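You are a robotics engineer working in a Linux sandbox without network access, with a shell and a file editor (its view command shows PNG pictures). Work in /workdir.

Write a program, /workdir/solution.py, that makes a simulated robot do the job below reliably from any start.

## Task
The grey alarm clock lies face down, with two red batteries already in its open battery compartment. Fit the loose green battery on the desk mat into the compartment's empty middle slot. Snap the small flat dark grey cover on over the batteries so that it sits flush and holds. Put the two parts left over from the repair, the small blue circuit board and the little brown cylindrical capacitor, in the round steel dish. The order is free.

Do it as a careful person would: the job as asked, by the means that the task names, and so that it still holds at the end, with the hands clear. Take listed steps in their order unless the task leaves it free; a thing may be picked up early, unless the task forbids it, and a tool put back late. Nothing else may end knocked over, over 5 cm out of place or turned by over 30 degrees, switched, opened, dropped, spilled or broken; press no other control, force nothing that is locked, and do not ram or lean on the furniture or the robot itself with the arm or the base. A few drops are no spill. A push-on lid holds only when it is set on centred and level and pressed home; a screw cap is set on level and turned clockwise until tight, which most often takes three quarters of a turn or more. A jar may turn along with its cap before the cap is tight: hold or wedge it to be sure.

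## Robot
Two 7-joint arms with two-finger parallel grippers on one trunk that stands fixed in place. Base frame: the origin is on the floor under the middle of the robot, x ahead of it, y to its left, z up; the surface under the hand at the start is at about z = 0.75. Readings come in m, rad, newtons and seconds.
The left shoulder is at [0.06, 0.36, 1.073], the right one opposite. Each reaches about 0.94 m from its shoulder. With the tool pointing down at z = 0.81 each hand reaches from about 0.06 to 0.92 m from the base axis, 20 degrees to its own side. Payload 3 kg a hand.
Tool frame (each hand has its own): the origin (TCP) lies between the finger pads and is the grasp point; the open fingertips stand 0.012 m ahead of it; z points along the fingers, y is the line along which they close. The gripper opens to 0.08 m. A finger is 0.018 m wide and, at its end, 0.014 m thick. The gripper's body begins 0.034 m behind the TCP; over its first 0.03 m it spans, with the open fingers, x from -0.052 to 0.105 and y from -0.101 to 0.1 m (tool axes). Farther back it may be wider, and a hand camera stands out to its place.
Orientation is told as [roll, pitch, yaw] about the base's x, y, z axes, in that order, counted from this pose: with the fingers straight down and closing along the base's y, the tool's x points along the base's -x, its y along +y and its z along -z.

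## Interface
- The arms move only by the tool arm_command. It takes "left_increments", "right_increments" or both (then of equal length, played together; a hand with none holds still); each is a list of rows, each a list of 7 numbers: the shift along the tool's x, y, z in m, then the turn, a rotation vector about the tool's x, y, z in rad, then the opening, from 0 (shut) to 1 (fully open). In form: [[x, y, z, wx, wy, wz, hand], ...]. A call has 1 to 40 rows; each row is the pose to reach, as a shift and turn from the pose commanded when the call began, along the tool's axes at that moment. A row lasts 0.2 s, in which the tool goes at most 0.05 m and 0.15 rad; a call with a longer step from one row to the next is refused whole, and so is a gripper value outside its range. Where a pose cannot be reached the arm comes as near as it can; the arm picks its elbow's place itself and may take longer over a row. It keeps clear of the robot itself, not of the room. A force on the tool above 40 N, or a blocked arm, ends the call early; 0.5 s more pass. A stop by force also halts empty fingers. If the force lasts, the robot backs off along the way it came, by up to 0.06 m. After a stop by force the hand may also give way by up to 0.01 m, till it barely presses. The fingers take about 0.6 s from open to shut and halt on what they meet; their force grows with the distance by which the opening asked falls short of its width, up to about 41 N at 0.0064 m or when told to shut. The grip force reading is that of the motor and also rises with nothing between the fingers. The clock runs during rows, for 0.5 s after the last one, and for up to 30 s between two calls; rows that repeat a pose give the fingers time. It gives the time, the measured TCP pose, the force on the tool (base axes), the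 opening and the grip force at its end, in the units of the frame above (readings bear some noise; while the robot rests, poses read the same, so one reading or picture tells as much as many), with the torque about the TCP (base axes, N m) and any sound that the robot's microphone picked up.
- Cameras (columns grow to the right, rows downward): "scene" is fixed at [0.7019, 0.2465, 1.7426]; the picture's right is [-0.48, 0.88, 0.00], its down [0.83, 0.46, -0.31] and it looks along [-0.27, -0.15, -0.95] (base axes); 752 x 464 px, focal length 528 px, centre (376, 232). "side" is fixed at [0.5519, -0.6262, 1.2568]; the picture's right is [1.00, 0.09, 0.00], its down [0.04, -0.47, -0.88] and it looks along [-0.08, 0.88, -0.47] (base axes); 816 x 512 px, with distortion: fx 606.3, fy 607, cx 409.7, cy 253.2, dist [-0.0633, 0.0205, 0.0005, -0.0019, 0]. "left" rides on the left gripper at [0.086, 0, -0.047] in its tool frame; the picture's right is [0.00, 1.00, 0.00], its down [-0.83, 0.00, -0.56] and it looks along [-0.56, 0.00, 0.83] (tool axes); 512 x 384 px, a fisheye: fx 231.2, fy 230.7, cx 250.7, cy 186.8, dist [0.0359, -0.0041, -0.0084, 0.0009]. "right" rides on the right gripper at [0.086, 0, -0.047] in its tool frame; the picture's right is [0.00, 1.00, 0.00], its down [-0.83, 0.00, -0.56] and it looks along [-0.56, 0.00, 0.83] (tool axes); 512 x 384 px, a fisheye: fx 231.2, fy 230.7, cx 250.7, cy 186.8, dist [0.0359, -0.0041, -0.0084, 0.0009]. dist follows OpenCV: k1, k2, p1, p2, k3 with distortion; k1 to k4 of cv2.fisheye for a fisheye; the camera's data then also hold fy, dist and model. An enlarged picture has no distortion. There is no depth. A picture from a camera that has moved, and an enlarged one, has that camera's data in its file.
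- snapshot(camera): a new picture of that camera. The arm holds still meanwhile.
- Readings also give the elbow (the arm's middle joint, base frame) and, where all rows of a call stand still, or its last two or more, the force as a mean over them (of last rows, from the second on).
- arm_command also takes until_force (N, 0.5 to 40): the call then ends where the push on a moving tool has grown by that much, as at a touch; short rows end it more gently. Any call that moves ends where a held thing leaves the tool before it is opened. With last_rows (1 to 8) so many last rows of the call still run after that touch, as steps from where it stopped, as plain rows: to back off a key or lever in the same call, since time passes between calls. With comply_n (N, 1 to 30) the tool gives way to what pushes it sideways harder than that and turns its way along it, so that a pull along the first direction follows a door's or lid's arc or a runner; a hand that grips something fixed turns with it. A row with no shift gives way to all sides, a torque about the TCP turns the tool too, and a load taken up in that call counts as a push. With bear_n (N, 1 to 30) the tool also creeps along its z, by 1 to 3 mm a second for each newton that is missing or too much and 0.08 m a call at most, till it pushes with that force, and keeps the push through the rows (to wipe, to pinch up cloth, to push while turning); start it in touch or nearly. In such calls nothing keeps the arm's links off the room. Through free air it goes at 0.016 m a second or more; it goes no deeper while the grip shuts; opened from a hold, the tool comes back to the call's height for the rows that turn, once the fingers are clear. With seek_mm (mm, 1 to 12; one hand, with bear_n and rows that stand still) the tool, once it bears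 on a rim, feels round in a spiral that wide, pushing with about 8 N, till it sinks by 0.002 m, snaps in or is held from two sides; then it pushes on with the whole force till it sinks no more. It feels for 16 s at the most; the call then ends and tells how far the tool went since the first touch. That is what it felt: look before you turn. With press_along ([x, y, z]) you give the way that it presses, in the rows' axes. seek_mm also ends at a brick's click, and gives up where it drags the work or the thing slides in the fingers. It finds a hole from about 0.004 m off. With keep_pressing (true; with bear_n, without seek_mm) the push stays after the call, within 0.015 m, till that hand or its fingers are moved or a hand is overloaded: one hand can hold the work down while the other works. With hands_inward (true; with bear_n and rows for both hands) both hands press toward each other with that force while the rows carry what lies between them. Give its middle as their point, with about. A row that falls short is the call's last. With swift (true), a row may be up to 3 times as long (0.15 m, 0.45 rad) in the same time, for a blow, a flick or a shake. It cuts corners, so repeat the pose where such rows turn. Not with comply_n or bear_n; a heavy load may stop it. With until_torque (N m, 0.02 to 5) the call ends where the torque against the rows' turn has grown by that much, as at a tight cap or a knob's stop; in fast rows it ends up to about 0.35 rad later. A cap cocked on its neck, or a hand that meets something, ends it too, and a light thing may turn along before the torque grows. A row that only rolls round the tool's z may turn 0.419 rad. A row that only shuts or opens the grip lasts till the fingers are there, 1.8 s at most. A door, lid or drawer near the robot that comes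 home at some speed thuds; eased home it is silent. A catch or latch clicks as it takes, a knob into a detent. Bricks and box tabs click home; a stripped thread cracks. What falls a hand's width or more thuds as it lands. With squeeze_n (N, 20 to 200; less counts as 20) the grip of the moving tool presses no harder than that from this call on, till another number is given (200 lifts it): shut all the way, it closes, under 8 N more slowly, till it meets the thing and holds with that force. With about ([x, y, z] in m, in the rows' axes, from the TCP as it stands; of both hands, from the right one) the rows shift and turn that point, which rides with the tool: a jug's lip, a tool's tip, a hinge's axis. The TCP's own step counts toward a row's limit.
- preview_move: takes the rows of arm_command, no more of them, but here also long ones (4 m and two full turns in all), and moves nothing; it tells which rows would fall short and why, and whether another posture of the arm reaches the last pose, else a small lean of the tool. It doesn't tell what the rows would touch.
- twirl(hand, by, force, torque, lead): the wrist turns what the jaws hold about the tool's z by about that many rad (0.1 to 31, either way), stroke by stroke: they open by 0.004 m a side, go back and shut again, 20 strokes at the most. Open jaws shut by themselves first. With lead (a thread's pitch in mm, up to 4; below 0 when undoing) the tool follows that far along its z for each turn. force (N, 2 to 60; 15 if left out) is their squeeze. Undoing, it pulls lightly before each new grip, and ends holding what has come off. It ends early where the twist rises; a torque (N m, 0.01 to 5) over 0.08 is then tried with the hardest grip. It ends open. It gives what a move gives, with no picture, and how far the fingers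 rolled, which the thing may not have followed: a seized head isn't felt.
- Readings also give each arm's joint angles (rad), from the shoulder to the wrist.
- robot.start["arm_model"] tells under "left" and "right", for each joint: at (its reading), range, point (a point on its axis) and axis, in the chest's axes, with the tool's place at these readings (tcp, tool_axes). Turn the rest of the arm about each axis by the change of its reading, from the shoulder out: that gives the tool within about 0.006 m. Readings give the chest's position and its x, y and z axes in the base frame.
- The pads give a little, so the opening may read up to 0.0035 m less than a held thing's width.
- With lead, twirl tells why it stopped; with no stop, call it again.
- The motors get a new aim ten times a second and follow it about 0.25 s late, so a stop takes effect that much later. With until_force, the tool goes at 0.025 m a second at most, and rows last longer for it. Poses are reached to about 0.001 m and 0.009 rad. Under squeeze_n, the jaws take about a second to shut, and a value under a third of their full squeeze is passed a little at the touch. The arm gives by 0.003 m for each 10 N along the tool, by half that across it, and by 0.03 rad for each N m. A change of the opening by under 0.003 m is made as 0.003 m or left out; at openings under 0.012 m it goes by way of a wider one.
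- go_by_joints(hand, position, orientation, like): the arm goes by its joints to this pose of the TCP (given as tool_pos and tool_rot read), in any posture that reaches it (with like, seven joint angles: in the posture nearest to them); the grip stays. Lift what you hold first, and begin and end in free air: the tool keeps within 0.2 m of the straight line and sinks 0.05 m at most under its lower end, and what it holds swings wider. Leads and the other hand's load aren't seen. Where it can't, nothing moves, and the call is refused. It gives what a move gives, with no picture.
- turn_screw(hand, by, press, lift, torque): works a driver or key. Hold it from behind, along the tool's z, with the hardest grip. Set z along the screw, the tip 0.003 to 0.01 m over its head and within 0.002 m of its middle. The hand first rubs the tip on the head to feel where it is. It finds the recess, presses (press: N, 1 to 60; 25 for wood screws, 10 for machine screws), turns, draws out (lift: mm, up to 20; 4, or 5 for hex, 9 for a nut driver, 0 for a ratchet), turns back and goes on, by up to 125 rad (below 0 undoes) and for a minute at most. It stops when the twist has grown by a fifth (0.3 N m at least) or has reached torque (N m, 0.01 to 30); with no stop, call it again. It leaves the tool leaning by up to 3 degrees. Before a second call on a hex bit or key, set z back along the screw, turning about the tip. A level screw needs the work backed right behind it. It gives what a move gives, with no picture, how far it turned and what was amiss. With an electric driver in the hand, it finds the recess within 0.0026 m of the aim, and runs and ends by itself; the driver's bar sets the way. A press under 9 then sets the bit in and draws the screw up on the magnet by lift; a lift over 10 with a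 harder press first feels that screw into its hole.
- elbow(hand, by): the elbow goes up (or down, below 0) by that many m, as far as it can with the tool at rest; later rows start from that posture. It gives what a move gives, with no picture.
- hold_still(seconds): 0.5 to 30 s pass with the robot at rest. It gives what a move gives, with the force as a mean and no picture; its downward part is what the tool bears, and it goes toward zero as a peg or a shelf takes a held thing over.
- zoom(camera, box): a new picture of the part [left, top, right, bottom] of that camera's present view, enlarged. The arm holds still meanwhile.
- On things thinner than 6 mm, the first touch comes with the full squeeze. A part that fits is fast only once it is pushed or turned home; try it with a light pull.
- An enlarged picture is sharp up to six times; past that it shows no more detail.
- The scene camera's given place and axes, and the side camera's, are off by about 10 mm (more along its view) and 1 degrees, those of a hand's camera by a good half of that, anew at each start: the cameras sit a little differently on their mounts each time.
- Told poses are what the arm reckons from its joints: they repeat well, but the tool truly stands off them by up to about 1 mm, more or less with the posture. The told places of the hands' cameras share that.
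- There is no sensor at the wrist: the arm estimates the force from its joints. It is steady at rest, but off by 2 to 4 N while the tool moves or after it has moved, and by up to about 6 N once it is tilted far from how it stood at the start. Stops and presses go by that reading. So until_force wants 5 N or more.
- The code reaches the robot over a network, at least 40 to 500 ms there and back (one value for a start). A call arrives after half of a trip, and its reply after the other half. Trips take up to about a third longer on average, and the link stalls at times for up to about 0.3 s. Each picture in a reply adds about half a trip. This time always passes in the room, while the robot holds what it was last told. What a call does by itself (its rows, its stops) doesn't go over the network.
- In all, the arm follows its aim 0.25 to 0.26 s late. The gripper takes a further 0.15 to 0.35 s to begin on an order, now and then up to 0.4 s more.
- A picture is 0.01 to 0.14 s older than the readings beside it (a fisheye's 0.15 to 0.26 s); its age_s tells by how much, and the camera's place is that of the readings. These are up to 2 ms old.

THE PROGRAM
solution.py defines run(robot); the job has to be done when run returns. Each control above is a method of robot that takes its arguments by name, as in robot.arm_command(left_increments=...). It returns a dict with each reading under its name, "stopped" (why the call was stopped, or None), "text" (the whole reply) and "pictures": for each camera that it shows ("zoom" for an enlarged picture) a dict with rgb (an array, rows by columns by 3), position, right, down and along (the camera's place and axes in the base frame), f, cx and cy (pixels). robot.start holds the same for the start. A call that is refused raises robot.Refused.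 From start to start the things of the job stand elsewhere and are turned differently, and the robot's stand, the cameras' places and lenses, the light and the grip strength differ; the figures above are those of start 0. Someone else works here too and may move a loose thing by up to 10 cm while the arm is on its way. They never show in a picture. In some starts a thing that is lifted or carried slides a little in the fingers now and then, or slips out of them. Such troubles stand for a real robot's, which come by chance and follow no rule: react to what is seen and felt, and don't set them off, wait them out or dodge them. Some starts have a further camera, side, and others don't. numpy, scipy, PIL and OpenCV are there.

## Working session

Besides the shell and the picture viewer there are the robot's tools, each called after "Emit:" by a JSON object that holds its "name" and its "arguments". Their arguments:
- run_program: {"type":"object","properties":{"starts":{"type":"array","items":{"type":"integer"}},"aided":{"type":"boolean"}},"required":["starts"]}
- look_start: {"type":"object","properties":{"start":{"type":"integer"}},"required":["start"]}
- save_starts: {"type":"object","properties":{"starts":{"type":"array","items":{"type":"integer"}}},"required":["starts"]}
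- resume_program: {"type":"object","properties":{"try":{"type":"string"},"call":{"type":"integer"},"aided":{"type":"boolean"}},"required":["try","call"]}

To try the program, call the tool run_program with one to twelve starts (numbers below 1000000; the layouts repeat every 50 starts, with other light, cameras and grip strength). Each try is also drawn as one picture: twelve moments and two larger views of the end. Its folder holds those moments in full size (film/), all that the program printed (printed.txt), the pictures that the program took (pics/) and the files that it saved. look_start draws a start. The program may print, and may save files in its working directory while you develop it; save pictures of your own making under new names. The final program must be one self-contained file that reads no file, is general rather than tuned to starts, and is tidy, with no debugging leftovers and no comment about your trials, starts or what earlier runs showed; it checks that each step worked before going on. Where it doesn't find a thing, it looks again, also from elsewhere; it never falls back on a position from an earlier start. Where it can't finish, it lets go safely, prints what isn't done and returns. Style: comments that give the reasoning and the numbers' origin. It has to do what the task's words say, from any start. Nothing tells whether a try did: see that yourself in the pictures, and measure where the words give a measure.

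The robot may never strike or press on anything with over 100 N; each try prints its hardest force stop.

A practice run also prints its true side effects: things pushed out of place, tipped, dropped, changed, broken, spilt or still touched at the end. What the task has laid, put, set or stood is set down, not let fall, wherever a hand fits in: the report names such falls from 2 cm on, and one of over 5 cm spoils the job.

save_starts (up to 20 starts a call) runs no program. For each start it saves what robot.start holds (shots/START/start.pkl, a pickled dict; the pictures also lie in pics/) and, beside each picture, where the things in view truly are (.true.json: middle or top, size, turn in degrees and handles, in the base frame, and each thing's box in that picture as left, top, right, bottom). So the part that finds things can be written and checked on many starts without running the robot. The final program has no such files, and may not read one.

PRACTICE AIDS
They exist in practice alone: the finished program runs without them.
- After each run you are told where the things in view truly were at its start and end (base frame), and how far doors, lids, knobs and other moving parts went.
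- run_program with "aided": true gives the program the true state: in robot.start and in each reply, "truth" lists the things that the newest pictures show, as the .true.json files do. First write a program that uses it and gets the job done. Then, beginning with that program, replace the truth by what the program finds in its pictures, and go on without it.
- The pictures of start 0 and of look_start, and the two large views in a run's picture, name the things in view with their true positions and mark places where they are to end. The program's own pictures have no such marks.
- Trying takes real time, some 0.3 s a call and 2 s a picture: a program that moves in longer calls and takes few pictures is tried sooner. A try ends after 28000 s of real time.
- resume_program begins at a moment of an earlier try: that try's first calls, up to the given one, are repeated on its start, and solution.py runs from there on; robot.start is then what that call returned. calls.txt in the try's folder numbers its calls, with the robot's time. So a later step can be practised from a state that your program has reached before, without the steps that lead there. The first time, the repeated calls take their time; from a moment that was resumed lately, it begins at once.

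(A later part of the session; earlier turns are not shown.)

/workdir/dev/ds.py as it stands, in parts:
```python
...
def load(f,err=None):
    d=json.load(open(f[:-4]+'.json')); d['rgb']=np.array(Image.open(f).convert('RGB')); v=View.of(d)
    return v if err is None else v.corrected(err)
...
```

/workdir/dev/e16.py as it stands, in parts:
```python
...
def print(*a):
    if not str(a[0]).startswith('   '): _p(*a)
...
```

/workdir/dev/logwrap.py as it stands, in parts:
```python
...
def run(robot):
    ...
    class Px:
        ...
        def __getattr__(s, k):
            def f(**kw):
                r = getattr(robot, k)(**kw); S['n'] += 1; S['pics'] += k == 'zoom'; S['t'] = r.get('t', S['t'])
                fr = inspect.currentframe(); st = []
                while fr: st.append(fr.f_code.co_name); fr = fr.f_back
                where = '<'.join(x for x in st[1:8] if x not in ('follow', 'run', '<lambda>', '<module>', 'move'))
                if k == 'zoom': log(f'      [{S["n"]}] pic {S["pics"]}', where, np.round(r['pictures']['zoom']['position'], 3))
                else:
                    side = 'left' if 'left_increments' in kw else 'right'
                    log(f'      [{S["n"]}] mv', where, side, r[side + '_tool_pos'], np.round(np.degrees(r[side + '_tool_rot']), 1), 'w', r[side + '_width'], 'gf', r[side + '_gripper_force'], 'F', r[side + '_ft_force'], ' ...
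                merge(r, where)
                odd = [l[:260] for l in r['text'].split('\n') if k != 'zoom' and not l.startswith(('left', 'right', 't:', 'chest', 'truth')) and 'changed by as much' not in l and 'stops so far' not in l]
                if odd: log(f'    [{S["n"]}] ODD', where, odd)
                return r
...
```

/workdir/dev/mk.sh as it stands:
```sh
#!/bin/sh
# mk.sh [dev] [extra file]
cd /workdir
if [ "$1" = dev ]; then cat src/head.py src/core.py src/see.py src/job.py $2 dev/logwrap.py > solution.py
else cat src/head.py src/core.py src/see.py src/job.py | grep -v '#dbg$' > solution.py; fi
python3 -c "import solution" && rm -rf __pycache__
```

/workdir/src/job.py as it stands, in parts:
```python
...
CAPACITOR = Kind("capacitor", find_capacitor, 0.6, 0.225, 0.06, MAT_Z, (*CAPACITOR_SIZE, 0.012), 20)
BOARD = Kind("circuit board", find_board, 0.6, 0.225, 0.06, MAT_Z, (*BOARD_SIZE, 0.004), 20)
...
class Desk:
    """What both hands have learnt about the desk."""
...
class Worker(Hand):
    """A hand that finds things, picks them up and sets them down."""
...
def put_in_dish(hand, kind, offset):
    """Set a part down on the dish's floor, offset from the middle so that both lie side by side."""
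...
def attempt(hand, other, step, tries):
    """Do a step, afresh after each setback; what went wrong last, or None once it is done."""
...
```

Emit:
{"name": "run_program", "arguments": {"starts": [1011,1012,1013,1014,1015,1016,1017,1018,1019,1021]}}

```text
start 1011: the program ran to its end; ended at 351 s after 237 calls; force stops 0; side effects: none; picture: runs/036_start1011/film.png
truly, at the start (base frame, m): small battery middle [0.586, -0.024, 0.758], turned 82.0 degrees; centre clock battery slot top [0.603, 0.225, 0.779], turned -95.0 degrees; alarm clock middle [0.605, 0.246, 0.772], turned -95.0 degrees; salvaged circuit board middle [0.466, -0.184, 0.757], turned 135.0 degrees; steel parts dish middle [0.68, -0.1, 0.774], turned -90.0 degrees; capacitor middle [0.479, -0.076, 0.759], turned -57.0 degrees; small battery middle [0.591, 0.227, 0.785], turned -92.0 degrees; small battery middle [0.614, 0.225, 0.785], turned -92.0 degrees; ribbon cable middle [0.567, 0.246, 0.777], its own corners [[0.564, 0.254, 0.762], [0.564, 0.237, 0.762], [0.577, 0.238, 0.788], [0.578, 0.255, 0.788]], 53% lying open; test lead plug middle [0.486, 0.29, 0.787], turned -5.0 degrees; test lead plug middle [0.485, 0.277, 0.787], turned -5.0 degrees; second alt key middle [0.665, 0.254, 0.782], slid to -0.0 (shut 0.0, open 0.004); space key middle [0.667, 0.325, 0.782], slid to -0.0 (shut 0.0, open 0.004); fn key middle [0.664, 0.23, 0.782], slid to -0.0 (shut 0.0, open 0.004); m key middle [0.685, 0.289, 0.782], slid to -0.0 (shut 0.0, open 0.004); comma key middle [0.684, 0.27, 0.782], slid to -0.0 (shut 0.0, open 0.004)
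truly, at the end (base frame, m): small battery middle [0.607, 0.228, 0.784], turned -94.0 degrees; centre clock battery slot top [0.606, 0.228, 0.779], turned -94.0 degrees; alarm clock middle [0.608, 0.249, 0.772], turned -94.0 degrees; salvaged circuit board middle [0.697, -0.1, 0.771], turned 97.0 degrees; steel parts dish middle [0.68, -0.1, 0.774], turned -90.0 degrees; capacitor middle [0.652, -0.096, 0.773], turned -82.0 degrees; fine brush middle [0.536, 0.505, 0.756], turned -22.0 degrees; range dial middle [0.481, 0.325, 0.783], turned to 135.0 degrees (shut 0.0, open 270.0); multimeter middle [0.481, 0.329, 0.766], turned -5.0 degrees; test lead plug middle [0.486, 0.29, 0.787], turned -5.0 degrees; test lead plug middle [0.485, 0.277, 0.787], turned -5.0 degrees; test probe middle [0.557, 0.321, 0.759], turned -88.0 degrees; phone middle [0.523, 0.65, 0.758], turned -70.0 degrees; computer power button middle [0.705, -0.503, 1.121], slid to -0.0 (shut 0.0, open 0.002); ctrl key middle [0.671, 0.444, 0.782], slid to -0.0 (shut 0.0, open 0.004); phone charger middle [0.497, 0.74, 0.818], turned -90.0 degrees
truly, parts that move: second alt key slides from 0 (shut) to 4 (open) mm: -0 at the start, -0 to -0 on the way, -0 at the end; space key slides from 0 (shut) to 4 (open) mm: -0 at the start, -0 to -0 on the way, -0 at the end; fn key slides from 0 (shut) to 4 (open) mm: -0 at the start, -0 to -0 on the way, -0 at the end; m key slides from 0 (shut) to 4 (open) mm: -0 at the start, -0 to -0 on the way, -0 at the end; comma key slides from 0 (shut) to 4 (open) mm: -0 at the start, -0 to -0 on the way, -0 at the end; range dial turns from 0 (shut) to 270 (open) degrees: 135 at the start, 135 to 135 on the way, 135 at the end; ctrl key slides from 0 (shut)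 to 4 (open) mm: -0 at the start, -0 to -0 on the way, -0 at the end; menu mouse button slides from 0 (shut) to 1 (open) mm: -0 at the start, -0 to -0 on the way, -0 at the end

start 1012: the program ran to its end; ended at 389 s after 257 calls; force stops 0; side effects: none; picture: runs/036_start1012/film.png
truly, at the start (base frame, m): small battery middle [0.369, -0.109, 0.758], turned 93.0 degrees; centre clock battery slot top [0.553, 0.275, 0.779], turned -95.0 degrees; alarm clock middle [0.555, 0.296, 0.772], turned -95.0 degrees; salvaged circuit board middle [0.429, -0.077, 0.757], turned -36.0 degrees; steel parts dish middle [0.619, -0.054, 0.774], turned -71.0 degrees; capacitor middle [0.488, -0.011, 0.759], turned -108.0 degrees; test lead plug middle [0.435, 0.327, 0.787], turned -5.0 degrees; test lead plug middle [0.436, 0.34, 0.787], turned -5.0 degrees; range dial middle [0.431, 0.375, 0.783], turned to 135.0 degrees (shut 0.0, open 270.0); ribbon cable middle [0.517, 0.296, 0.777], its own corners [[0.514, 0.304, 0.762], [0.514, 0.287, 0.762], [0.527, 0.288, 0.788], [0.528, 0.305, 0.788]], 53% lying open; multimeter middle [0.431, 0.379, 0.766], turned -5.0 degrees; small battery middle [0.541, 0.277, 0.785], turned -92.0 degrees; small battery middle [0.564, 0.275, 0.785], turned -92.0 degrees; clock circuit board middle [0.499, 0.29, 0.757], turned -90.0 degrees; test probe middle [0.507, 0.371, 0.759], turned -88.0 degrees; flat brush middle [0.529, 0.207, 0.774], turned 171.0 degrees
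truly, at the end (base frame, m): small battery middle [0.555, 0.276, 0.784], turned -95.0 degrees; centre clock battery slot top [0.555, 0.276, 0.779], turned -95.0 degrees; alarm clock middle [0.557, 0.297, 0.772], turned -95.0 degrees; salvaged circuit board middle [0.636, -0.051, 0.771], turned -76.0 degrees; steel parts dish middle [0.619, -0.054, 0.774], turned -71.0 degrees; capacitor middle [0.596, -0.07, 0.773], turned 103.0 degrees; range dial middle [0.431, 0.375, 0.783], turned to 135.0 degrees (shut 0.0, open 270.0); test lead plug middle [0.436, 0.34, 0.787], turned -5.0 degrees; computer power button middle [0.655, -0.453, 1.121], slid to -0.0 (shut 0.0, open 0.002); multimeter middle [0.431, 0.379, 0.766], turned -5.0 degrees; test lead plug middle [0.435, 0.327, 0.787], turned -5.0 degrees; fine brush middle [0.486, 0.555, 0.756], turned -22.0 degrees; test probe middle [0.507, 0.371, 0.759], turned -88.0 degrees; sys key middle [0.62, 0.471, 0.782], slid to -0.0 (shut 0.0, open 0.004); ctrl key middle [0.621, 0.494, 0.782], slid to -0.0 (shut 0.0, open 0.004); alt key middle [0.619, 0.447, 0.782], slid to -0.0 (shut 0.0, open 0.004)
truly, parts that move: range dial turns from 0 (shut) to 270 (open) degrees: 135 at the start, 135 to 135 on the way, 135 at the end; sys key slides from 0 (shut) to 4 (open) mm: -0 at the start, -0 to -0 on the way, -0 at the end; ctrl key slides from 0 (shut) to 4 (open) mm: -0 at the start, -0 to -0 on the way, -0 at the end; alt key slides from 0 (shut) to 4 (open) mm: -0 at the start, -0 to -0 on the way, -0 at the end; monitor power button slides from 0 (shut) to 2 (open) mm: -0 at the start, -0 to -0 on the way, -0 at the end; menu mouse button slides from 0 (shut) to 1 (open) mm: -0 at the start, -0 to -0 on the way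, -0 at the end; scroll wheel turns from 0 (shut) to 360 (open) degrees: -0 at the start, -0 to -0 on the way, -0 at the end; keypad enter key slides from 0 (shut) to 4 (open) mm: -0 at the start, -0 to -0 on the way, -0 at the end

start 1013: the program ran to its end; ended at 416 s after 247 calls; force stops 0; side effects: none; picture: runs/036_start1013/film.png
truly, at the start (base frame, m): small battery middle [0.455, -0.111, 0.758], turned -4.0 degrees; centre clock battery slot top [0.603, 0.275, 0.779], turned -95.0 degrees; alarm clock middle [0.605, 0.296, 0.772], turned -95.0 degrees; salvaged circuit board middle [0.512, -0.065, 0.757], turned -108.0 degrees; steel parts dish middle [0.636, -0.028, 0.774], turned -93.0 degrees; capacitor middle [0.436, 0.001, 0.759], turned -100.0 degrees; range dial middle [0.481, 0.375, 0.783], turned to 135.0 degrees (shut 0.0, open 270.0); test lead plug middle [0.486, 0.34, 0.787], turned -5.0 degrees; test lead plug middle [0.485, 0.327, 0.787], turned -5.0 degrees; multimeter middle [0.481, 0.379, 0.766], turned -5.0 degrees; test probe middle [0.557, 0.371, 0.759], turned -88.0 degrees; plastic jug middle [0.634, -0.313, 0.818], turned -10.0 degrees; alt key middle [0.669, 0.447, 0.782], slid to -0.0 (shut 0.0, open 0.004); sys key middle [0.67, 0.471, 0.782], slid to -0.0 (shut 0.0, open 0.004); battery cover middle [0.6, 0.47, 0.755], turned -90.0 degrees; ctrl key middle [0.671, 0.494, 0.782], slid to -0.0 (shut 0.0, open 0.004)
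truly, at the end (base frame, m): small battery middle [0.604, 0.273, 0.784], turned -94.0 degrees; centre clock battery slot top [0.604, 0.273, 0.779], turned -94.0 degrees; alarm clock middle [0.606, 0.294, 0.772], turned -94.0 degrees; salvaged circuit board middle [0.653, -0.024, 0.771], turned 105.0 degrees; steel parts dish middle [0.636, -0.028, 0.774], turned -93.0 degrees; capacitor middle [0.612, -0.045, 0.773], turned 105.0 degrees; range dial middle [0.481, 0.375, 0.783], turned to 135.0 degrees (shut 0.0, open 270.0); test lead plug middle [0.486, 0.34, 0.787], turned -5.0 degrees; multimeter middle [0.481, 0.379, 0.766], turned -5.0 degrees; test lead plug middle [0.485, 0.327, 0.787], turned -5.0 degrees; fine brush middle [0.536, 0.555, 0.756], turned -22.0 degrees; test probe middle [0.557, 0.371, 0.759], turned -88.0 degrees; sys key middle [0.67, 0.471, 0.782], slid to -0.0 (shut 0.0, open 0.004); ctrl key middle [0.671, 0.494, 0.782], slid to -0.0 (shut 0.0, open 0.004); alt key middle [0.669, 0.447, 0.782], slid to -0.0 (shut 0.0, open 0.004); ribbon cable middle [0.568, 0.294, 0.778], its own corners [[0.566, 0.303, 0.762], [0.565, 0.286, 0.762], [0.578, 0.285, 0.788], [0.579, 0.302, 0.788]], 50% lying open
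truly, parts that move: range dial turns from 0 (shut) to 270 (open) degrees: 135 at the start, 135 to 135 on the way, 135 at the end; alt key slides from 0 (shut) to 4 (open) mm: -0 at the start, -0 to -0 on the way, -0 at the end; sys key slides from 0 (shut) to 4 (open) mm: -0 at the start, -0 to -0 on the way, -0 at the end; ctrl key slides from 0 (shut) to 4 (open) mm: -0 at the start, -0 to -0 on the way, -0 at the end; monitor power button slides from 0 (shut) to 2 (open) mm: -0 at the start, -0 to -0 on the way, -0 at the end; keypad plus key slides from 0 (shut) to 4 (open) mm: -0 at the start, -0 to -0 on the way, -0 at the end; menu mouse button slides from 0 (shut) to 1 (open) mm: -0 at the start, -0 to -0 on the way, -0 at the end; scroll wheel turns from 0 (shut) to 360 (open) degrees: -0 at the start, -0 to -0 on the way, -0 at the end

start 1014: the program ran to its end; ended at 394 s after 235 calls; force stops 0; side effects: none; picture: runs/036_start1014/film.png
truly, at the start (base frame, m): small battery middle [0.538, -0.106, 0.758], turned -56.0 degrees; centre clock battery slot top [0.603, 0.225, 0.779], turned -95.0 degrees; alarm clock middle [0.605, 0.246, 0.772], turned -95.0 degrees; salvaged circuit board middle [0.551, -0.203, 0.757], turned -165.0 degrees; steel parts dish middle [0.68, -0.1, 0.774], turned -90.0 degrees; capacitor middle [0.437, -0.081, 0.759], turned 82.0 degrees; plastic jug middle [0.634, -0.363, 0.818], turned -10.0 degrees; computer power button middle [0.705, -0.503, 1.121], slid to -0.0 (shut 0.0, open 0.002); space key middle [0.667, 0.325, 0.782], slid to -0.0 (shut 0.0, open 0.004); alt key middle [0.669, 0.397, 0.782], slid to -0.0 (shut 0.0, open 0.004); v key middle [0.687, 0.346, 0.782], slid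 to -0.0 (shut 0.0, open 0.004); c key middle [0.688, 0.365, 0.782], slid to -0.0 (shut 0.0, open 0.004); b key middle [0.686, 0.327, 0.782], slid to -0.0 (shut 0.0, open 0.004); x key middle [0.688, 0.384, 0.782], slid to -0.0 (shut 0.0, open 0.004); sys key middle [0.67, 0.42, 0.782], slid to -0.0 (shut 0.0, open 0.004); test lead plug middle [0.486, 0.29, 0.787], turned -5.0 degrees
truly, at the end (base frame, m): small battery middle [0.606, 0.23, 0.784], turned -95.0 degrees; centre clock battery slot top [0.607, 0.23, 0.779], turned -95.0 degrees; alarm clock middle [0.608, 0.251, 0.772], turned -95.0 degrees; salvaged circuit board middle [0.699, -0.097, 0.771], turned 98.0 degrees; steel parts dish middle [0.68, -0.1, 0.774], turned -90.0 degrees; capacitor middle [0.653, -0.094, 0.773], turned -82.0 degrees; fine brush middle [0.536, 0.505, 0.756], turned -22.0 degrees; range dial middle [0.481, 0.325, 0.783], turned to 135.0 degrees (shut 0.0, open 270.0); multimeter middle [0.481, 0.329, 0.766], turned -5.0 degrees; test lead plug middle [0.486, 0.29, 0.787], turned -5.0 degrees; test lead plug middle [0.485, 0.276, 0.787], turned -5.0 degrees; test probe middle [0.557, 0.321, 0.759], turned -88.0 degrees; phone middle [0.523, 0.649, 0.758], turned -70.0 degrees; ctrl key middle [0.671, 0.444, 0.782], slid to -0.0 (shut 0.0, open 0.004); computer power button middle [0.705, -0.503, 1.121], slid to -0.0 (shut 0.0, open 0.002); phone charger middle [0.497, 0.739, 0.818], turned -90.0 degrees
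truly, parts that move: computer power button slides from 0 (shut) to 2 (open) mm: -0 at the start, -0 to -0 on the way, -0 at the end; space key slides from 0 (shut) to 4 (open) mm: -0 at the start, -0 to -0 on the way, -0 at the end; alt key slides from 0 (shut) to 4 (open) mm: -0 at the start, -0 to -0 on the way, -0 at the end; v key slides from 0 (shut) to 4 (open) mm: -0 at the start, -0 to -0 on the way, -0 at the end; c key slides from 0 (shut) to 4 (open) mm: -0 at the start, -0 to -0 on the way, -0 at the end; b key slides from 0 (shut) to 4 (open) mm: -0 at the start, -0 to -0 on the way, -0 at the end; x key slides from 0 (shut) to 4 (open) mm: -0 at the start, -0 to -0 on the way, -0 at the end; sys key slides from 0 (shut) to 4 (open) mm: -0 at the start, -0 to -0 on the way, -0 at the end

start 1015: the program ran to its end; ended at 359 s after 250 calls; force stops 0; side effects: none; picture: runs/036_start1015/film.png
truly, at the start (base frame, m): small battery middle [0.407, -0.199, 0.758], turned 59.0 degrees; centre clock battery slot top [0.553, 0.225, 0.779], turned -95.0 degrees; alarm clock middle [0.555, 0.246, 0.772], turned -95.0 degrees; salvaged circuit board middle [0.421, -0.116, 0.757], turned -133.0 degrees; steel parts dish middle [0.63, -0.1, 0.774], turned -90.0 degrees; capacitor middle [0.442, -0.036, 0.759], turned -76.0 degrees; plastic jug middle [0.584, -0.363, 0.818], turned -10.0 degrees; m key middle [0.635, 0.289, 0.782], slid to -0.0 (shut 0.0, open 0.004); n key middle [0.636, 0.308, 0.782], slid to -0.0 (shut 0.0, open 0.004); space key middle [0.617, 0.325, 0.782], slid to -0.0 (shut 0.0, open 0.004); comma key middle [0.635, 0.27, 0.782], slid to -0.0 (shut 0.0, open 0.004); b key middle [0.636, 0.327,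 0.782], slid to -0.0 (shut 0.0, open 0.004); second alt key middle [0.615, 0.254, 0.782], slid to -0.0 (shut 0.0, open 0.004); j key middle [0.654, 0.298, 0.782], slid to -0.0 (shut 0.0, open 0.004); k key middle [0.654, 0.279, 0.782], slid to -0.0 (shut 0.0, open 0.004); h key middle [0.655, 0.317, 0.782], slid to -0.0 (shut 0.0, open 0.004)
truly, at the end (base frame, m): small battery middle [0.555, 0.233, 0.784], turned -95.0 degrees; centre clock battery slot top [0.556, 0.233, 0.779], turned -95.0 degrees; alarm clock middle [0.558, 0.254, 0.772], turned -95.0 degrees; salvaged circuit board middle [0.648, -0.098, 0.771], turned 99.0 degrees; steel parts dish middle [0.63, -0.1, 0.774], turned -90.0 degrees; capacitor middle [0.607, -0.113, 0.773], turned 100.0 degrees; fine brush middle [0.486, 0.505, 0.756], turned -22.0 degrees; computer power button middle [0.655, -0.503, 1.121], slid to -0.0 (shut 0.0, open 0.002); range dial middle [0.431, 0.325, 0.783], turned to 135.0 degrees (shut 0.0, open 270.0); ctrl key middle [0.621, 0.444, 0.782], slid to -0.0 (shut 0.0, open 0.004); multimeter middle [0.431, 0.329, 0.766], turned -5.0 degrees; sys key middle [0.62, 0.42, 0.782], slid to -0.0 (shut 0.0, open 0.004); test lead plug middle [0.436, 0.29, 0.787], turned -5.0 degrees; alt key middle [0.619, 0.397, 0.782], slid to -0.0 (shut 0.0, open 0.004); shift key middle [0.64, 0.434, 0.782], slid to -0.0 (shut 0.0, open 0.004); test lead plug middle [0.435, 0.276, 0.787], turned -5.0 degrees
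truly, parts that move: m key slides from 0 (shut) to 4 (open) mm: -0 at the start, -0 to -0 on the way, -0 at the end; n key slides from 0 (shut) to 4 (open) mm: -0 at the start, -0 to -0 on the way, -0 at the end; space key slides from 0 (shut) to 4 (open) mm: -0 at the start, -0 to -0 on the way, -0 at the end; comma key slides from 0 (shut) to 4 (open) mm: -0 at the start, -0 to -0 on the way, -0 at the end; b key slides from 0 (shut) to 4 (open) mm: -0 at the start, -0 to -0 on the way, -0 at the end; second alt key slides from 0 (shut) to 4 (open) mm: -0 at the start, -0 to -0 on the way, -0 at the end; j key slides from 0 (shut) to 4 (open) mm: -0 at the start, -0 to -0 on the way, -0 at the end; k key slides from 0 (shut) to 4 (open) mm: -0 at the start, -0 to -0 on the way, -0 at the end

start 1016: the program ran to its end; ended at 397 s after 236 calls; force stops 0; side effects: none; picture: runs/036_start1016/film.png
truly, at the start (base frame, m): small battery middle [0.483, -0.009, 0.758], turned -22.0 degrees; centre clock battery slot top [0.603, 0.225, 0.779], turned -95.0 degrees; alarm clock middle [0.605, 0.246, 0.772], turned -95.0 degrees; salvaged circuit board middle [0.474, -0.174, 0.757], turned 135.0 degrees; steel parts dish middle [0.672, -0.119, 0.774], turned 52.0 degrees; capacitor middle [0.532, -0.061, 0.759], turned -114.0 degrees; monitor power button middle [0.92, -0.027, 0.963], slid to -0.0 (shut 0.0, open 0.002); keypad enter key middle [0.668, 0.037, 0.782], slid to -0.0 (shut 0.0, open 0.004); keypad plus key middle [0.706, 0.036, 0.782], slid to -0.0 (shut 0.0, open 0.004); keypad period key middle [0.659, 0.056, 0.782], slid to -0.0 (shut 0.0, open 0.004); range dial middle [0.481, 0.325, 0.783], turned to 135.0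 degrees (shut 0.0, open 270.0); test lead plug middle [0.486, 0.29, 0.787], turned -5.0 degrees; keypad three key middle [0.678, 0.056, 0.782], slid to -0.0 (shut 0.0, open 0.004); keypad minus key middle [0.734, 0.035, 0.782], slid to -0.0 (shut 0.0, open 0.004); menu mouse button middle [0.585, 0.044, 0.775], slid to -0.0 (shut 0.0, open 0.001); keypad six key middle [0.697, 0.055, 0.782], slid to -0.0 (shut 0.0, open 0.004)
truly, at the end (base frame, m): small battery middle [0.608, 0.231, 0.784], turned -94.0 degrees; centre clock battery slot top [0.608, 0.231, 0.779], turned -94.0 degrees; alarm clock middle [0.609, 0.252, 0.772], turned -94.0 degrees; salvaged circuit board middle [0.69, -0.118, 0.771], turned 96.0 degrees; steel parts dish middle [0.672, -0.119, 0.774], turned 52.0 degrees; capacitor middle [0.647, -0.131, 0.773], turned 96.0 degrees; fine brush middle [0.536, 0.505, 0.756], turned -22.0 degrees; range dial middle [0.481, 0.325, 0.783], turned to 135.0 degrees (shut 0.0, open 270.0); multimeter middle [0.481, 0.329, 0.766], turned -5.0 degrees; test lead plug middle [0.486, 0.29, 0.787], turned -5.0 degrees; test lead plug middle [0.485, 0.277, 0.787], turned -5.0 degrees; test probe middle [0.557, 0.321, 0.759], turned -88.0 degrees; phone middle [0.523, 0.65, 0.758], turned -70.0 degrees; ctrl key middle [0.671, 0.444, 0.782], slid to -0.0 (shut 0.0, open 0.004); phone charger middle [0.497, 0.74, 0.818], turned -90.0 degrees; sys key middle [0.67, 0.421, 0.782], slid to -0.0 (shut 0.0, open 0.004)
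truly, parts that move: monitor power button slides from 0 (shut) to 2 (open) mm: -0 at the start, -0 to -0 on the way, -0 at the end; keypad enter key slides from 0 (shut) to 4 (open) mm: -0 at the start, -0 to -0 on the way, -0 at the end; keypad plus key slides from 0 (shut) to 4 (open) mm: -0 at the start, -0 to -0 on the way, -0 at the end; keypad period key slides from 0 (shut) to 4 (open) mm: -0 at the start, -0 to -0 on the way, -0 at the end; range dial turns from 0 (shut) to 270 (open) degrees: 135 at the start, 135 to 135 on the way, 135 at the end; keypad three key slides from 0 (shut) to 4 (open) mm: -0 at the start, -0 to -0 on the way, -0 at the end; keypad minus key slides from 0 (shut) to 4 (open) mm: -0 at the start, -0 to -0 on the way, -0 at the end; menu mouse button slides from 0 (shut) to 1 (open) mm: -0 at the start, -0 to -0 on the way, -0 at the end

start 1017: the program ran to its end; ended at 375 s after 247 calls; force stops 0; side effects: none; picture: runs/036_start1017/film.png
truly, at the start (base frame, m): small battery middle [0.44, -0.141, 0.758], turned -106.0 degrees; centre clock battery slot top [0.553, 0.225, 0.779], turned -95.0 degrees; alarm clock middle [0.555, 0.246, 0.772], turned -95.0 degrees; salvaged circuit board middle [0.508, -0.169, 0.757], turned -120.0 degrees; steel parts dish middle [0.63, -0.1, 0.774], turned -90.0 degrees; capacitor middle [0.513, -0.02, 0.759], turned 64.0 degrees; test lead plug middle [0.435, 0.276, 0.787], turned -5.0 degrees; test lead plug middle [0.436, 0.29, 0.787], turned -5.0 degrees; small battery middle [0.541, 0.227, 0.785], turned -92.0 degrees; ribbon cable middle [0.517, 0.246, 0.777], its own corners [[0.514, 0.254, 0.762], [0.514, 0.237, 0.762], [0.527, 0.237, 0.788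], [0.528, 0.254, 0.788]], 53% lying open; small battery middle [0.564, 0.224, 0.785], turned -92.0 degrees; range dial middle [0.431, 0.325, 0.783], turned to 135.0 degrees (shut 0.0, open 270.0); clock circuit board middle [0.499, 0.239, 0.757], turned -90.0 degrees; flat brush middle [0.529, 0.156, 0.774], turned 171.0 degrees; second alt key middle [0.615, 0.254, 0.782], slid to -0.0 (shut 0.0, open 0.004); fn key middle [0.614, 0.23, 0.782], slid to -0.0 (shut 0.0, open 0.004)
truly, at the end (base frame, m): small battery middle [0.555, 0.228, 0.784], turned -95.0 degrees; centre clock battery slot top [0.555, 0.228, 0.779], turned -95.0 degrees; alarm clock middle [0.557, 0.249, 0.772], turned -95.0 degrees; salvaged circuit board middle [0.648, -0.1, 0.771], turned 99.0 degrees; steel parts dish middle [0.63, -0.1, 0.774], turned -90.0 degrees; capacitor middle [0.601, -0.099, 0.773], turned -80.0 degrees; fine brush middle [0.486, 0.505, 0.756], turned -22.0 degrees; range dial middle [0.431, 0.325, 0.783], turned to 135.0 degrees (shut 0.0, open 270.0); ctrl key middle [0.621, 0.444, 0.782], slid to -0.0 (shut 0.0, open 0.004); multimeter middle [0.431, 0.329, 0.766], turned -5.0 degrees; sys key middle [0.62, 0.42, 0.782], slid to -0.0 (shut 0.0, open 0.004); test lead plug middle [0.436, 0.29, 0.787], turned -5.0 degrees; alt key middle [0.619, 0.397, 0.782], slid to -0.0 (shut 0.0, open 0.004); shift key middle [0.64, 0.434, 0.782], slid to -0.0 (shut 0.0, open 0.004); test lead plug middle [0.435, 0.276, 0.787], turned -5.0 degrees; test probe middle [0.507, 0.321, 0.759], turned -88.0 degrees
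truly, parts that move: range dial turns from 0 (shut) to 270 (open) degrees: 135 at the start, 135 to 135 on the way, 135 at the end; second alt key slides from 0 (shut) to 4 (open) mm: -0 at the start, -0 to -0 on the way, -0 at the end; fn key slides from 0 (shut) to 4 (open) mm: -0 at the start, -0 to -0 on the way, -0 at the end; ctrl key slides from 0 (shut) to 4 (open) mm: -0 at the start, -0 to -0 on the way, -0 at the end; sys key slides from 0 (shut) to 4 (open) mm: -0 at the start, -0 to -0 on the way, -0 at the end; alt key slides from 0 (shut) to 4 (open) mm: -0 at the start, -0 to -0 on the way, -0 at the end; keypad enter key slides from 0 (shut) to 4 (open) mm: -0 at the start, -0 to -0 on the way, -0 at the end; shift key slides from 0 (shut) to 4 (open) mm: -0 at the start, -0 to -0 on the way, -0 at the end

start 1018: the program ran to its end; ended at 396 s after 232 calls; force stops 0; side effects: none; picture: runs/036_start1018/film.png
truly, at the start (base frame, m): small battery middle [0.577, -0.012, 0.758], turned 39.0 degrees; centre clock battery slot top [0.653, 0.225, 0.779], turned -95.0 degrees; alarm clock middle [0.655, 0.246, 0.772], turned -95.0 degrees; salvaged circuit board middle [0.608, -0.13, 0.757], turned 110.0 degrees; steel parts dish middle [0.73, -0.1, 0.774], turned -90.0 degrees; capacitor middle [0.647, 0.0, 0.759], turned -11.0 degrees; range dial middle [0.531, 0.325, 0.783], turned to 135.0 degrees (shut 0.0, open 270.0); test lead plug middle [0.536, 0.29, 0.787], turned -5.0 degrees; test lead plug middle [0.535, 0.277, 0.787], turned -5.0 degrees; multimeter middle [0.531, 0.329, 0.766], turned -5.0 degrees; test probe middle [0.607, 0.321, 0.759], turned -88.0 degrees; ribbon cable middle [0.617, 0.246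, 0.777], its own corners [[0.614, 0.254, 0.762], [0.614, 0.237, 0.762], [0.627, 0.238, 0.788], [0.628, 0.255, 0.788]], 53% lying open; small battery middle [0.641, 0.227, 0.785], turned -92.0 degrees; battery cover middle [0.65, 0.42, 0.755], turned -90.0 degrees; clock circuit board middle [0.599, 0.24, 0.757], turned -90.0 degrees; fine brush middle [0.586, 0.505, 0.756], turned -22.0 degrees
truly, at the end (base frame, m): small battery middle [0.655, 0.228, 0.784], turned -95.0 degrees; centre clock battery slot top [0.656, 0.228, 0.779], turned -95.0 degrees; alarm clock middle [0.658, 0.248, 0.772], turned -95.0 degrees; salvaged circuit board middle [0.75, -0.098, 0.771], turned 96.0 degrees; steel parts dish middle [0.73, -0.1, 0.774], turned -90.0 degrees; capacitor middle [0.703, -0.096, 0.773], turned -84.0 degrees; range dial middle [0.531, 0.325, 0.783], turned to 135.0 degrees (shut 0.0, open 270.0); fine brush middle [0.586, 0.505, 0.756], turned -22.0 degrees; multimeter middle [0.531, 0.329, 0.766], turned -5.0 degrees; test lead plug middle [0.536, 0.29, 0.787], turned -5.0 degrees; test lead plug middle [0.535, 0.277, 0.787], turned -5.0 degrees; phone middle [0.573, 0.65, 0.758], turned -70.0 degrees; phone charger middle [0.547, 0.74, 0.818], turned -90.0 degrees; test probe middle [0.607, 0.321, 0.759], turned -88.0 degrees; travel adaptor middle [0.499, 0.736, 0.798], turned -90.0 degrees; test lead middle [0.475, 0.399, 0.694]
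truly, parts that move: range dial turns from 0 (shut) to 270 (open) degrees: 135 at the start, 135 to 135 on the way, 135 at the end; menu mouse button slides from 0 (shut) to 1 (open) mm: -0 at the start, -0 to -0 on the way, -0 at the end; scroll wheel turns from 0 (shut) to 360 (open) degrees: -0 at the start, -0 to -0 on the way, -0 at the end; keypad enter key slides from 0 (shut) to 4 (open) mm: -0 at the start, -0 to -0 on the way, -0 at the end; monitor power button slides from 0 (shut) to 2 (open) mm: -0 at the start, -0 to -0 on the way, -0 at the end; keypad plus key slides from 0 (shut) to 4 (open) mm: -0 at the start, -0 to -0 on the way, -0 at the end; keypad period key slides from 0 (shut) to 4 (open) mm: -0 at the start, -0 to -0 on the way, -0 at the end; keypad minus key slides from 0 (shut) to 4 (open) mm: -0 at the start, -0 to -0 on the way, -0 at the end

start 1019: the program ran to its end; ended at 694 s after 410 calls; force stops 0; side effects: none; picture: runs/036_start1019/film.png
truly, at the start (base frame, m): small battery middle [0.531, -0.106, 0.758], turned 160.0 degrees; centre clock battery slot top [0.603, 0.225, 0.779], turned -95.0 degrees; alarm clock middle [0.605, 0.246, 0.772], turned -95.0 degrees; salvaged circuit board middle [0.552, -0.188, 0.757], turned 29.0 degrees; steel parts dish middle [0.68, -0.1, 0.774], turned -90.0 degrees; capacitor middle [0.544, -0.01, 0.759], turned 114.0 degrees; space key middle [0.667, 0.325, 0.782], slid to -0.0 (shut 0.0, open 0.004); test lead plug middle [0.486, 0.29, 0.787], turned -5.0 degrees; b key middle [0.686, 0.327, 0.782], slid to -0.0 (shut 0.0, open 0.004); plastic jug middle [0.634, -0.363, 0.818], turned -10.0 degrees; v key middle [0.687, 0.346, 0.782], slid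 to -0.0 (shut 0.0, open 0.004); alt key middle [0.669, 0.397, 0.782], slid to -0.0 (shut 0.0, open 0.004); n key middle [0.686, 0.308, 0.782], slid to -0.0 (shut 0.0, open 0.004); small battery middle [0.591, 0.227, 0.785], turned -92.0 degrees; c key middle [0.688, 0.365, 0.782], slid to -0.0 (shut 0.0, open 0.004); test lead plug middle [0.485, 0.276, 0.787], turned -5.0 degrees
truly, at the end (base frame, m): small battery middle [0.605, 0.227, 0.784], turned -93.0 degrees; centre clock battery slot top [0.606, 0.227, 0.779], turned -93.0 degrees; alarm clock middle [0.607, 0.248, 0.772], turned -93.0 degrees; salvaged circuit board middle [0.676, -0.114, 0.771], turned -52.0 degrees; steel parts dish middle [0.68, -0.1, 0.774], turned -90.0 degrees; capacitor middle [0.544, -0.01, 0.759], turned 114.0 degrees; fine brush middle [0.536, 0.505, 0.756], turned -22.0 degrees; range dial middle [0.481, 0.325, 0.783], turned to 135.0 degrees (shut 0.0, open 270.0); multimeter middle [0.481, 0.329, 0.766], turned -5.0 degrees; test lead plug middle [0.486, 0.29, 0.787], turned -5.0 degrees; test lead plug middle [0.485, 0.276, 0.787], turned -5.0 degrees; test probe middle [0.557, 0.321, 0.759], turned -88.0 degrees; phone middle [0.523, 0.649, 0.758], turned -70.0 degrees; ctrl key middle [0.671, 0.444, 0.782], slid to -0.0 (shut 0.0, open 0.004); phone charger middle [0.497, 0.739, 0.818], turned -90.0 degrees; sys key middle [0.67, 0.42, 0.782], slid to -0.0 (shut 0.0, open 0.004)
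truly, parts that move: space key slides from 0 (shut) to 4 (open) mm: -0 at the start, -0 to -0 on the way, -0 at the end; b key slides from 0 (shut) to 4 (open) mm: -0 at the start, -0 to -0 on the way, -0 at the end; v key slides from 0 (shut) to 4 (open) mm: -0 at the start, -0 to -0 on the way, -0 at the end; alt key slides from 0 (shut) to 4 (open) mm: -0 at the start, -0 to -0 on the way, -0 at the end; n key slides from 0 (shut) to 4 (open) mm: -0 at the start, -0 to -0 on the way, -0 at the end; c key slides from 0 (shut) to 4 (open) mm: -0 at the start, -0 to -0 on the way, -0 at the end; range dial turns from 0 (shut) to 270 (open) degrees: 135 at the start, 135 to 135 on the way, 135 at the end; keypad enter key slides from 0 (shut) to 4 (open) mm: -0 at the start, -0 to -0 on the way, -0 at the end
Not done: the capacitor (a place is out of the arm's reach).

start 1021: the program ran to its end; ended at 369 s after 235 calls; force stops 0; side effects: none; picture: runs/036_start1021/film.png
truly, at the start (base frame, m): small battery middle [0.517, -0.026, 0.758], turned 13.0 degrees; centre clock battery slot top [0.653, 0.275, 0.779], turned -95.0 degrees; alarm clock middle [0.655, 0.296, 0.772], turned -95.0 degrees; salvaged circuit board middle [0.485, -0.155, 0.757], turned 107.0 degrees; steel parts dish middle [0.735, -0.06, 0.774], turned 151.0 degrees; capacitor middle [0.522, 0.019, 0.759], turned 179.0 degrees; plastic jug middle [0.684, -0.313, 0.818], turned -10.0 degrees; computer power button middle [0.755, -0.453, 1.121], slid to -0.0 (shut 0.0, open 0.002); test lead plug middle [0.535, 0.326, 0.787], turned -5.0 degrees; test lead plug middle [0.536, 0.34, 0.787], turned -5.0 degrees; range dial middle [0.531, 0.375, 0.783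], turned to 135.0 degrees (shut 0.0, open 270.0); test probe middle [0.524, 0.201, 0.759], turned 79.0 degrees; keypad enter key middle [0.718, 0.087, 0.782], slid to -0.0 (shut 0.0, open 0.004); multimeter middle [0.531, 0.379, 0.766], turned -5.0 degrees; ribbon cable middle [0.617, 0.296, 0.777], its own corners [[0.614, 0.304, 0.762], [0.614, 0.287, 0.762], [0.627, 0.287, 0.788], [0.628, 0.304, 0.788]], 53% lying open; menu mouse button middle [0.635, 0.094, 0.775], slid to -0.0 (shut 0.0, open 0.001)
truly, at the end (base frame, m): small battery middle [0.653, 0.277, 0.784], turned -96.0 degrees; centre clock battery slot top [0.653, 0.277, 0.779], turned -96.0 degrees; alarm clock middle [0.655, 0.297, 0.772], turned -96.0 degrees; salvaged circuit board middle [0.754, -0.059, 0.771], turned 98.0 degrees; steel parts dish middle [0.735, -0.06, 0.774], turned 151.0 degrees; capacitor middle [0.71, -0.073, 0.773], turned 99.0 degrees; range dial middle [0.531, 0.375, 0.783], turned to 135.0 degrees (shut 0.0, open 270.0); test lead plug middle [0.536, 0.34, 0.787], turned -5.0 degrees; multimeter middle [0.531, 0.379, 0.766], turned -5.0 degrees; test lead plug middle [0.535, 0.326, 0.787], turned -5.0 degrees; fine brush middle [0.586, 0.555, 0.756], turned -22.0 degrees; test probe middle [0.607, 0.371, 0.759], turned -88.0 degrees; test lead middle [0.475, 0.449, 0.694]; ribbon cable middle [0.617, 0.298, 0.778], its own corners [[0.614, 0.307, 0.762], [0.615, 0.29, 0.762], [0.627, 0.289, 0.788], [0.628, 0.306, 0.788]], 51% lying open; clock circuit board middle [0.6, 0.292, 0.757], turned -86.0 degrees; sys key middle [0.72, 0.47, 0.782], slid to -0.0 (shut 0.0, open 0.004)
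truly, parts that move: computer power button slides from 0 (shut) to 2 (open) mm: -0 at the start, -0 to -0 on the way, -0 at the end; range dial turns from 0 (shut) to 270 (open) degrees: 135 at the start, 135 to 135 on the way, 135 at the end; keypad enter key slides from 0 (shut) to 4 (open) mm: -0 at the start, -0 to -0 on the way, -0 at the end; menu mouse button slides from 0 (shut) to 1 (open) mm: -0 at the start, -0 to -0 on the way, -0 at the end; monitor power button slides from 0 (shut) to 2 (open) mm: -0 at the start, -0 to -0 on the way, -0 at the end; keypad plus key slides from 0 (shut) to 4 (open) mm: -0 at the start, -0 to -0 on the way, -0 at the end; scroll wheel turns from 0 (shut) to 360 (open) degrees: -0 at the start, -0 to -0 on the way, -0 at the end; main mouse button slides from 0 (shut) to 1 (open) mm: -0 at the start, -0 to -0 on the way, -0 at the end
```

```bash
cd /workdir; cat runs/036_start1019/printed.txt; head -c 9000 runs/036_start1019/calls.txt | cut -c1-200 | sed -n 20,110p; ls runs/036_start1019
```

```text
Not done: the capacitor (a place is out of the arm's reach).
20 30.4 s arm_command
21 32.6 s arm_command
22 32.9 s zoom
23 36.0 s arm_command
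24 36.3 s zoom
25 37.8 s arm_command
26 38.1 s zoom
27 42.3 s arm_command
28 42.6 s zoom
29 47.8 s arm_command
30 50.0 s arm_command
31 51.4 s arm_command
32 52.5 s arm_command
33 52.8 s zoom
34 57.8 s arm_command
35 60.3 s arm_command
36 61.3 s arm_command
37 63.0 s arm_command
38 64.4 s arm_command
39 67.8 s arm_command
40 68.8 s arm_command
41 72.3 s arm_command
42 73.3 s arm_command
43 78.1 s arm_command
44 80.8 s arm_command
45 82.8 s arm_command
46 84.4 s arm_command
47 85.7 s arm_command
48 88.7 s arm_command
49 89.0 s zoom
50 91.9 s arm_command
51 92.2 s zoom
52 93.6 s arm_command
53 94.0 s zoom
54 95.6 s arm_command
55 95.9 s zoom
56 98.0 s arm_command
57 99.2 s arm_command
58 100.3 s arm_command
59 100.6 s zoom
60 105.6 s arm_command
61 108.1 s arm_command
62 109.1 s arm_command
63 110.5 s arm_command
64 112.0 s arm_command
65 115.5 s arm_command
66 116.7 s arm_command
67 119.1 s arm_command
68 119.5 s zoom
69 121.7 s arm_command
70 122.0 s zoom
71 124.3 s arm_command
72 124.6 s zoom
73 126.9 s arm_command
74 127.2 s zoom
75 128.7 s arm_command
76 129.0 s zoom
77 130.6 s arm_command
78 130.9 s zoom
79 132.9 s arm_command
80 134.0 s arm_command
81 135.0 s arm_command
82 137.2 s arm_command
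83 137.6 s zoom
84 139.8 s arm_command
85 140.1 s zoom
86 141.6 s arm_command
87 141.9 s zoom
88 143.5 s arm_command
89 143.8 s zoom
90 145.5 s arm_command
91 146.5 s arm_command
92 147.6 s arm_command
93 149.8 s arm_command
94 150.1 s zoom
95 152.4 s arm_command
96 152.7 s zoom
97 154.2 s arm_command
98 154.5 s zoom
99 156.1 s arm_command
100 156.4 s zoom
101 157.9 s arm_command
102 158.9 s arm_command
103 160.0 s arm_command
104 162.2 s arm_command
105 162.5 s zoom
106 164.8 s arm_command
107 165.1 s zoom
108 166.6 s arm_command
109 166.9 s zoom
110 168.5 s arm_command
calls.txt
film
film.png
pics
printed.txt
solution.py
```

View /workdir/runs/036_start1019/film.png

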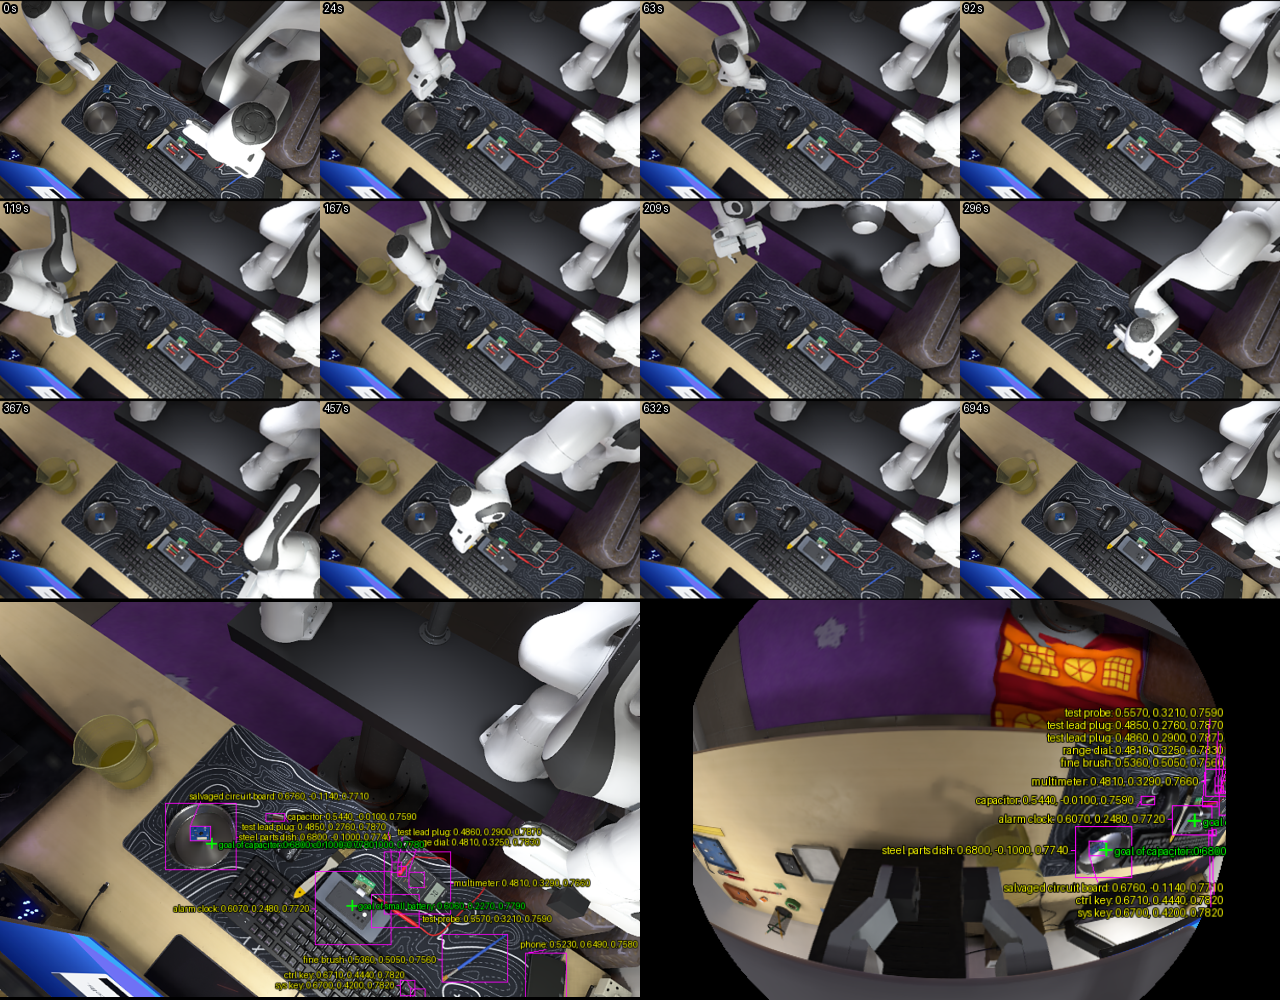

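```bash
cd /workdir; sed -i "s/'stop' if r\['stopped'\] else '')/'stop' if r['stopped'] else '', 'J', np.round(r[side + '_joint angles'], 2).tolist(), 'E', r[side + '_elbow'])/" dev/logwrap.py; grep -n "joint" dev/logwrap.py | cut -c1-80; python3 - <<'EOF'
import pickle
s=pickle.load(open('/workdir/shots/0/start.pkl','rb')); print([k for k in s]); 
import pprint; pprint.pprint(s['arm_model']['right'],width=200,compact=True)
EOF
cat > dev/x_t2.py <<'EOF'

def run(robot):
    desk = Desk()
    left, right = Worker(robot, "left", desk), Worker(robot, "right", desk)
    for kind, offset in ((BOARD, 0.018), (CAPACITOR, -0.026)):
        print('RESULT', attempt(right, left, lambda hand: put_in_dish(hand, kind, offset), 3))
EOF
dev/mk.sh dev dev/x_t2.py
```

```text
50:                    log(f'      [{S["n"]}] mv', where, side, r[side + '_tool_
['stopped', 'text', 't', 'left_tool_pos', 'left_tool_rot', 'left_ft_force', 'left_ft_torque', 'left_width', 'left_gripper_force', 'left_joint angles', 'left_elbow', 'right_tool_pos', 'right_tool_rot', 'right_ft_force', 'right_ft_torque', 'right_width', 'right_gripper_force', 'right_joint angles', 'right_elbow', 'chest position', 'chest axes', 'pictures', 'arm_model']
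{'at': [0.52918, -0.05358, 0.07487, 2.26422, 0.00454, 0.93078, 0.60161],
 'axis': [[0.0, 0.0, 1.0], [-0.5048, 0.8633, 0.0], [-0.0463, -0.0271, 0.9986], [-0.5678, 0.8232, -0.004], [0.6616, 0.4535, -0.5972], [-0.5656, 0.8247, -0.0004], [0.0002, -0.0003, -1.0]],
 'point': [[0.06, -0.36, 0.0], [0.06, -0.36, 0.0], [0.0454, -0.3686, 0.3155], [0.1132, -0.3218, 0.32], [0.4076, -0.1194, 0.1568], [0.4076, -0.1194, 0.1568], [0.4802, -0.0697, 0.0498]],
 'range': [[-2.86234, 2.86234], [-1.72788, 1.72788], [-2.86234, 2.86234], [0.10472, 3.03687], [-2.86234, 2.86234], [-0.57596, 3.12414], [-3.64774, 2.07694]],
 'slides': [False, False, False, False, False, False, False],
 'tcp': [0.4803, -0.0697, -0.0502],
 'tool_axes': [[-1.0, 0.0005, -0.0002], [0.0005, 1.0, -0.0003], [0.0002, -0.0003, -1.0]]}
```

Emit:
{"name": "run_program", "arguments": {"starts": [1019], "aided": true}}

```text
start 1019: the program ran to its end; ended at 221 s after 133 calls; force stops 0; side effects: none; picture: runs/037_start1019/film.png
truly, at the start (base frame, m): small battery middle [0.531, -0.106, 0.758], turned 160.0 degrees; centre clock battery slot top [0.603, 0.225, 0.779], turned -95.0 degrees; alarm clock middle [0.605, 0.246, 0.772], turned -95.0 degrees; salvaged circuit board middle [0.552, -0.188, 0.757], turned 29.0 degrees; steel parts dish middle [0.68, -0.1, 0.774], turned -90.0 degrees; capacitor middle [0.544, -0.01, 0.759], turned 114.0 degrees; space key middle [0.667, 0.325, 0.782], slid to -0.0 (shut 0.0, open 0.004); test lead plug middle [0.486, 0.29, 0.787], turned -5.0 degrees; b key middle [0.686, 0.327, 0.782], slid to -0.0 (shut 0.0, open 0.004); plastic jug middle [0.634, -0.363, 0.818], turned -10.0 degrees; v key middle [0.687, 0.346, 0.782], slid to -0.0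 (shut 0.0, open 0.004); alt key middle [0.669, 0.397, 0.782], slid to -0.0 (shut 0.0, open 0.004); n key middle [0.686, 0.308, 0.782], slid to -0.0 (shut 0.0, open 0.004); small battery middle [0.591, 0.227, 0.785], turned -92.0 degrees; c key middle [0.688, 0.365, 0.782], slid to -0.0 (shut 0.0, open 0.004); test lead plug middle [0.485, 0.276, 0.787], turned -5.0 degrees
truly, at the end (base frame, m): small battery middle [0.531, -0.106, 0.758], turned 160.0 degrees; centre clock battery slot top [0.603, 0.225, 0.779], turned -95.0 degrees; alarm clock middle [0.605, 0.246, 0.772], turned -95.0 degrees; salvaged circuit board middle [0.553, -0.19, 0.757], turned 28.0 degrees; steel parts dish middle [0.68, -0.1, 0.774], turned -90.0 degrees; capacitor middle [0.544, -0.01, 0.759], turned 114.0 degrees; menu mouse button middle [0.585, 0.044, 0.775], slid to -0.0 (shut 0.0, open 0.001); scroll wheel middle [0.581, 0.06, 0.777], turned to -0.0 degrees (shut 0.0, open 360.0); computer mouse middle [0.547, 0.061, 0.773], turned -91.0 degrees; main mouse button middle [0.586, 0.076, 0.775], slid to -0.0 (shut 0.0, open 0.001); keypad enter key middle [0.668, 0.037, 0.782], slid to -0.0 (shut 0.0, open 0.004); keypad period key middle [0.659, 0.056, 0.782], slid to -0.0 (shut 0.0, open 0.004); forward thumb button middle [0.566, 0.09, 0.774], slid to -0.0 (shut 0.0, open 0.001); back thumb button middle [0.55, 0.09, 0.774], slid to -0.0 (shut 0.0, open 0.001); keypad three key middle [0.678, 0.056, 0.782], slid to -0.0 (shut 0.0, open 0.004); keypad zero key middle [0.66, 0.085, 0.782], slid to -0.0 (shut 0.0, open 0.004)
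truly, parts that move: space key slides from 0 (shut) to 4 (open) mm: -0 at the start, -0 to -0 on the way, -0 at the end; b key slides from 0 (shut) to 4 (open) mm: -0 at the start, -0 to -0 on the way, -0 at the end; v key slides from 0 (shut) to 4 (open) mm: -0 at the start, -0 to -0 on the way, -0 at the end; alt key slides from 0 (shut) to 4 (open) mm: -0 at the start, -0 to -0 on the way, -0 at the end; n key slides from 0 (shut) to 4 (open) mm: -0 at the start, -0 to -0 on the way, -0 at the end; c key slides from 0 (shut) to 4 (open) mm: -0 at the start, -0 to -0 on the way, -0 at the end; range dial turns from 0 (shut) to 270 (open) degrees: 135 at the start, 135 to 135 on the way, 135 at the end; keypad enter key slides from 0 (shut) to 4 (open) mm: -0 at the start, -0 to -0 on the way, -0 at the end
```

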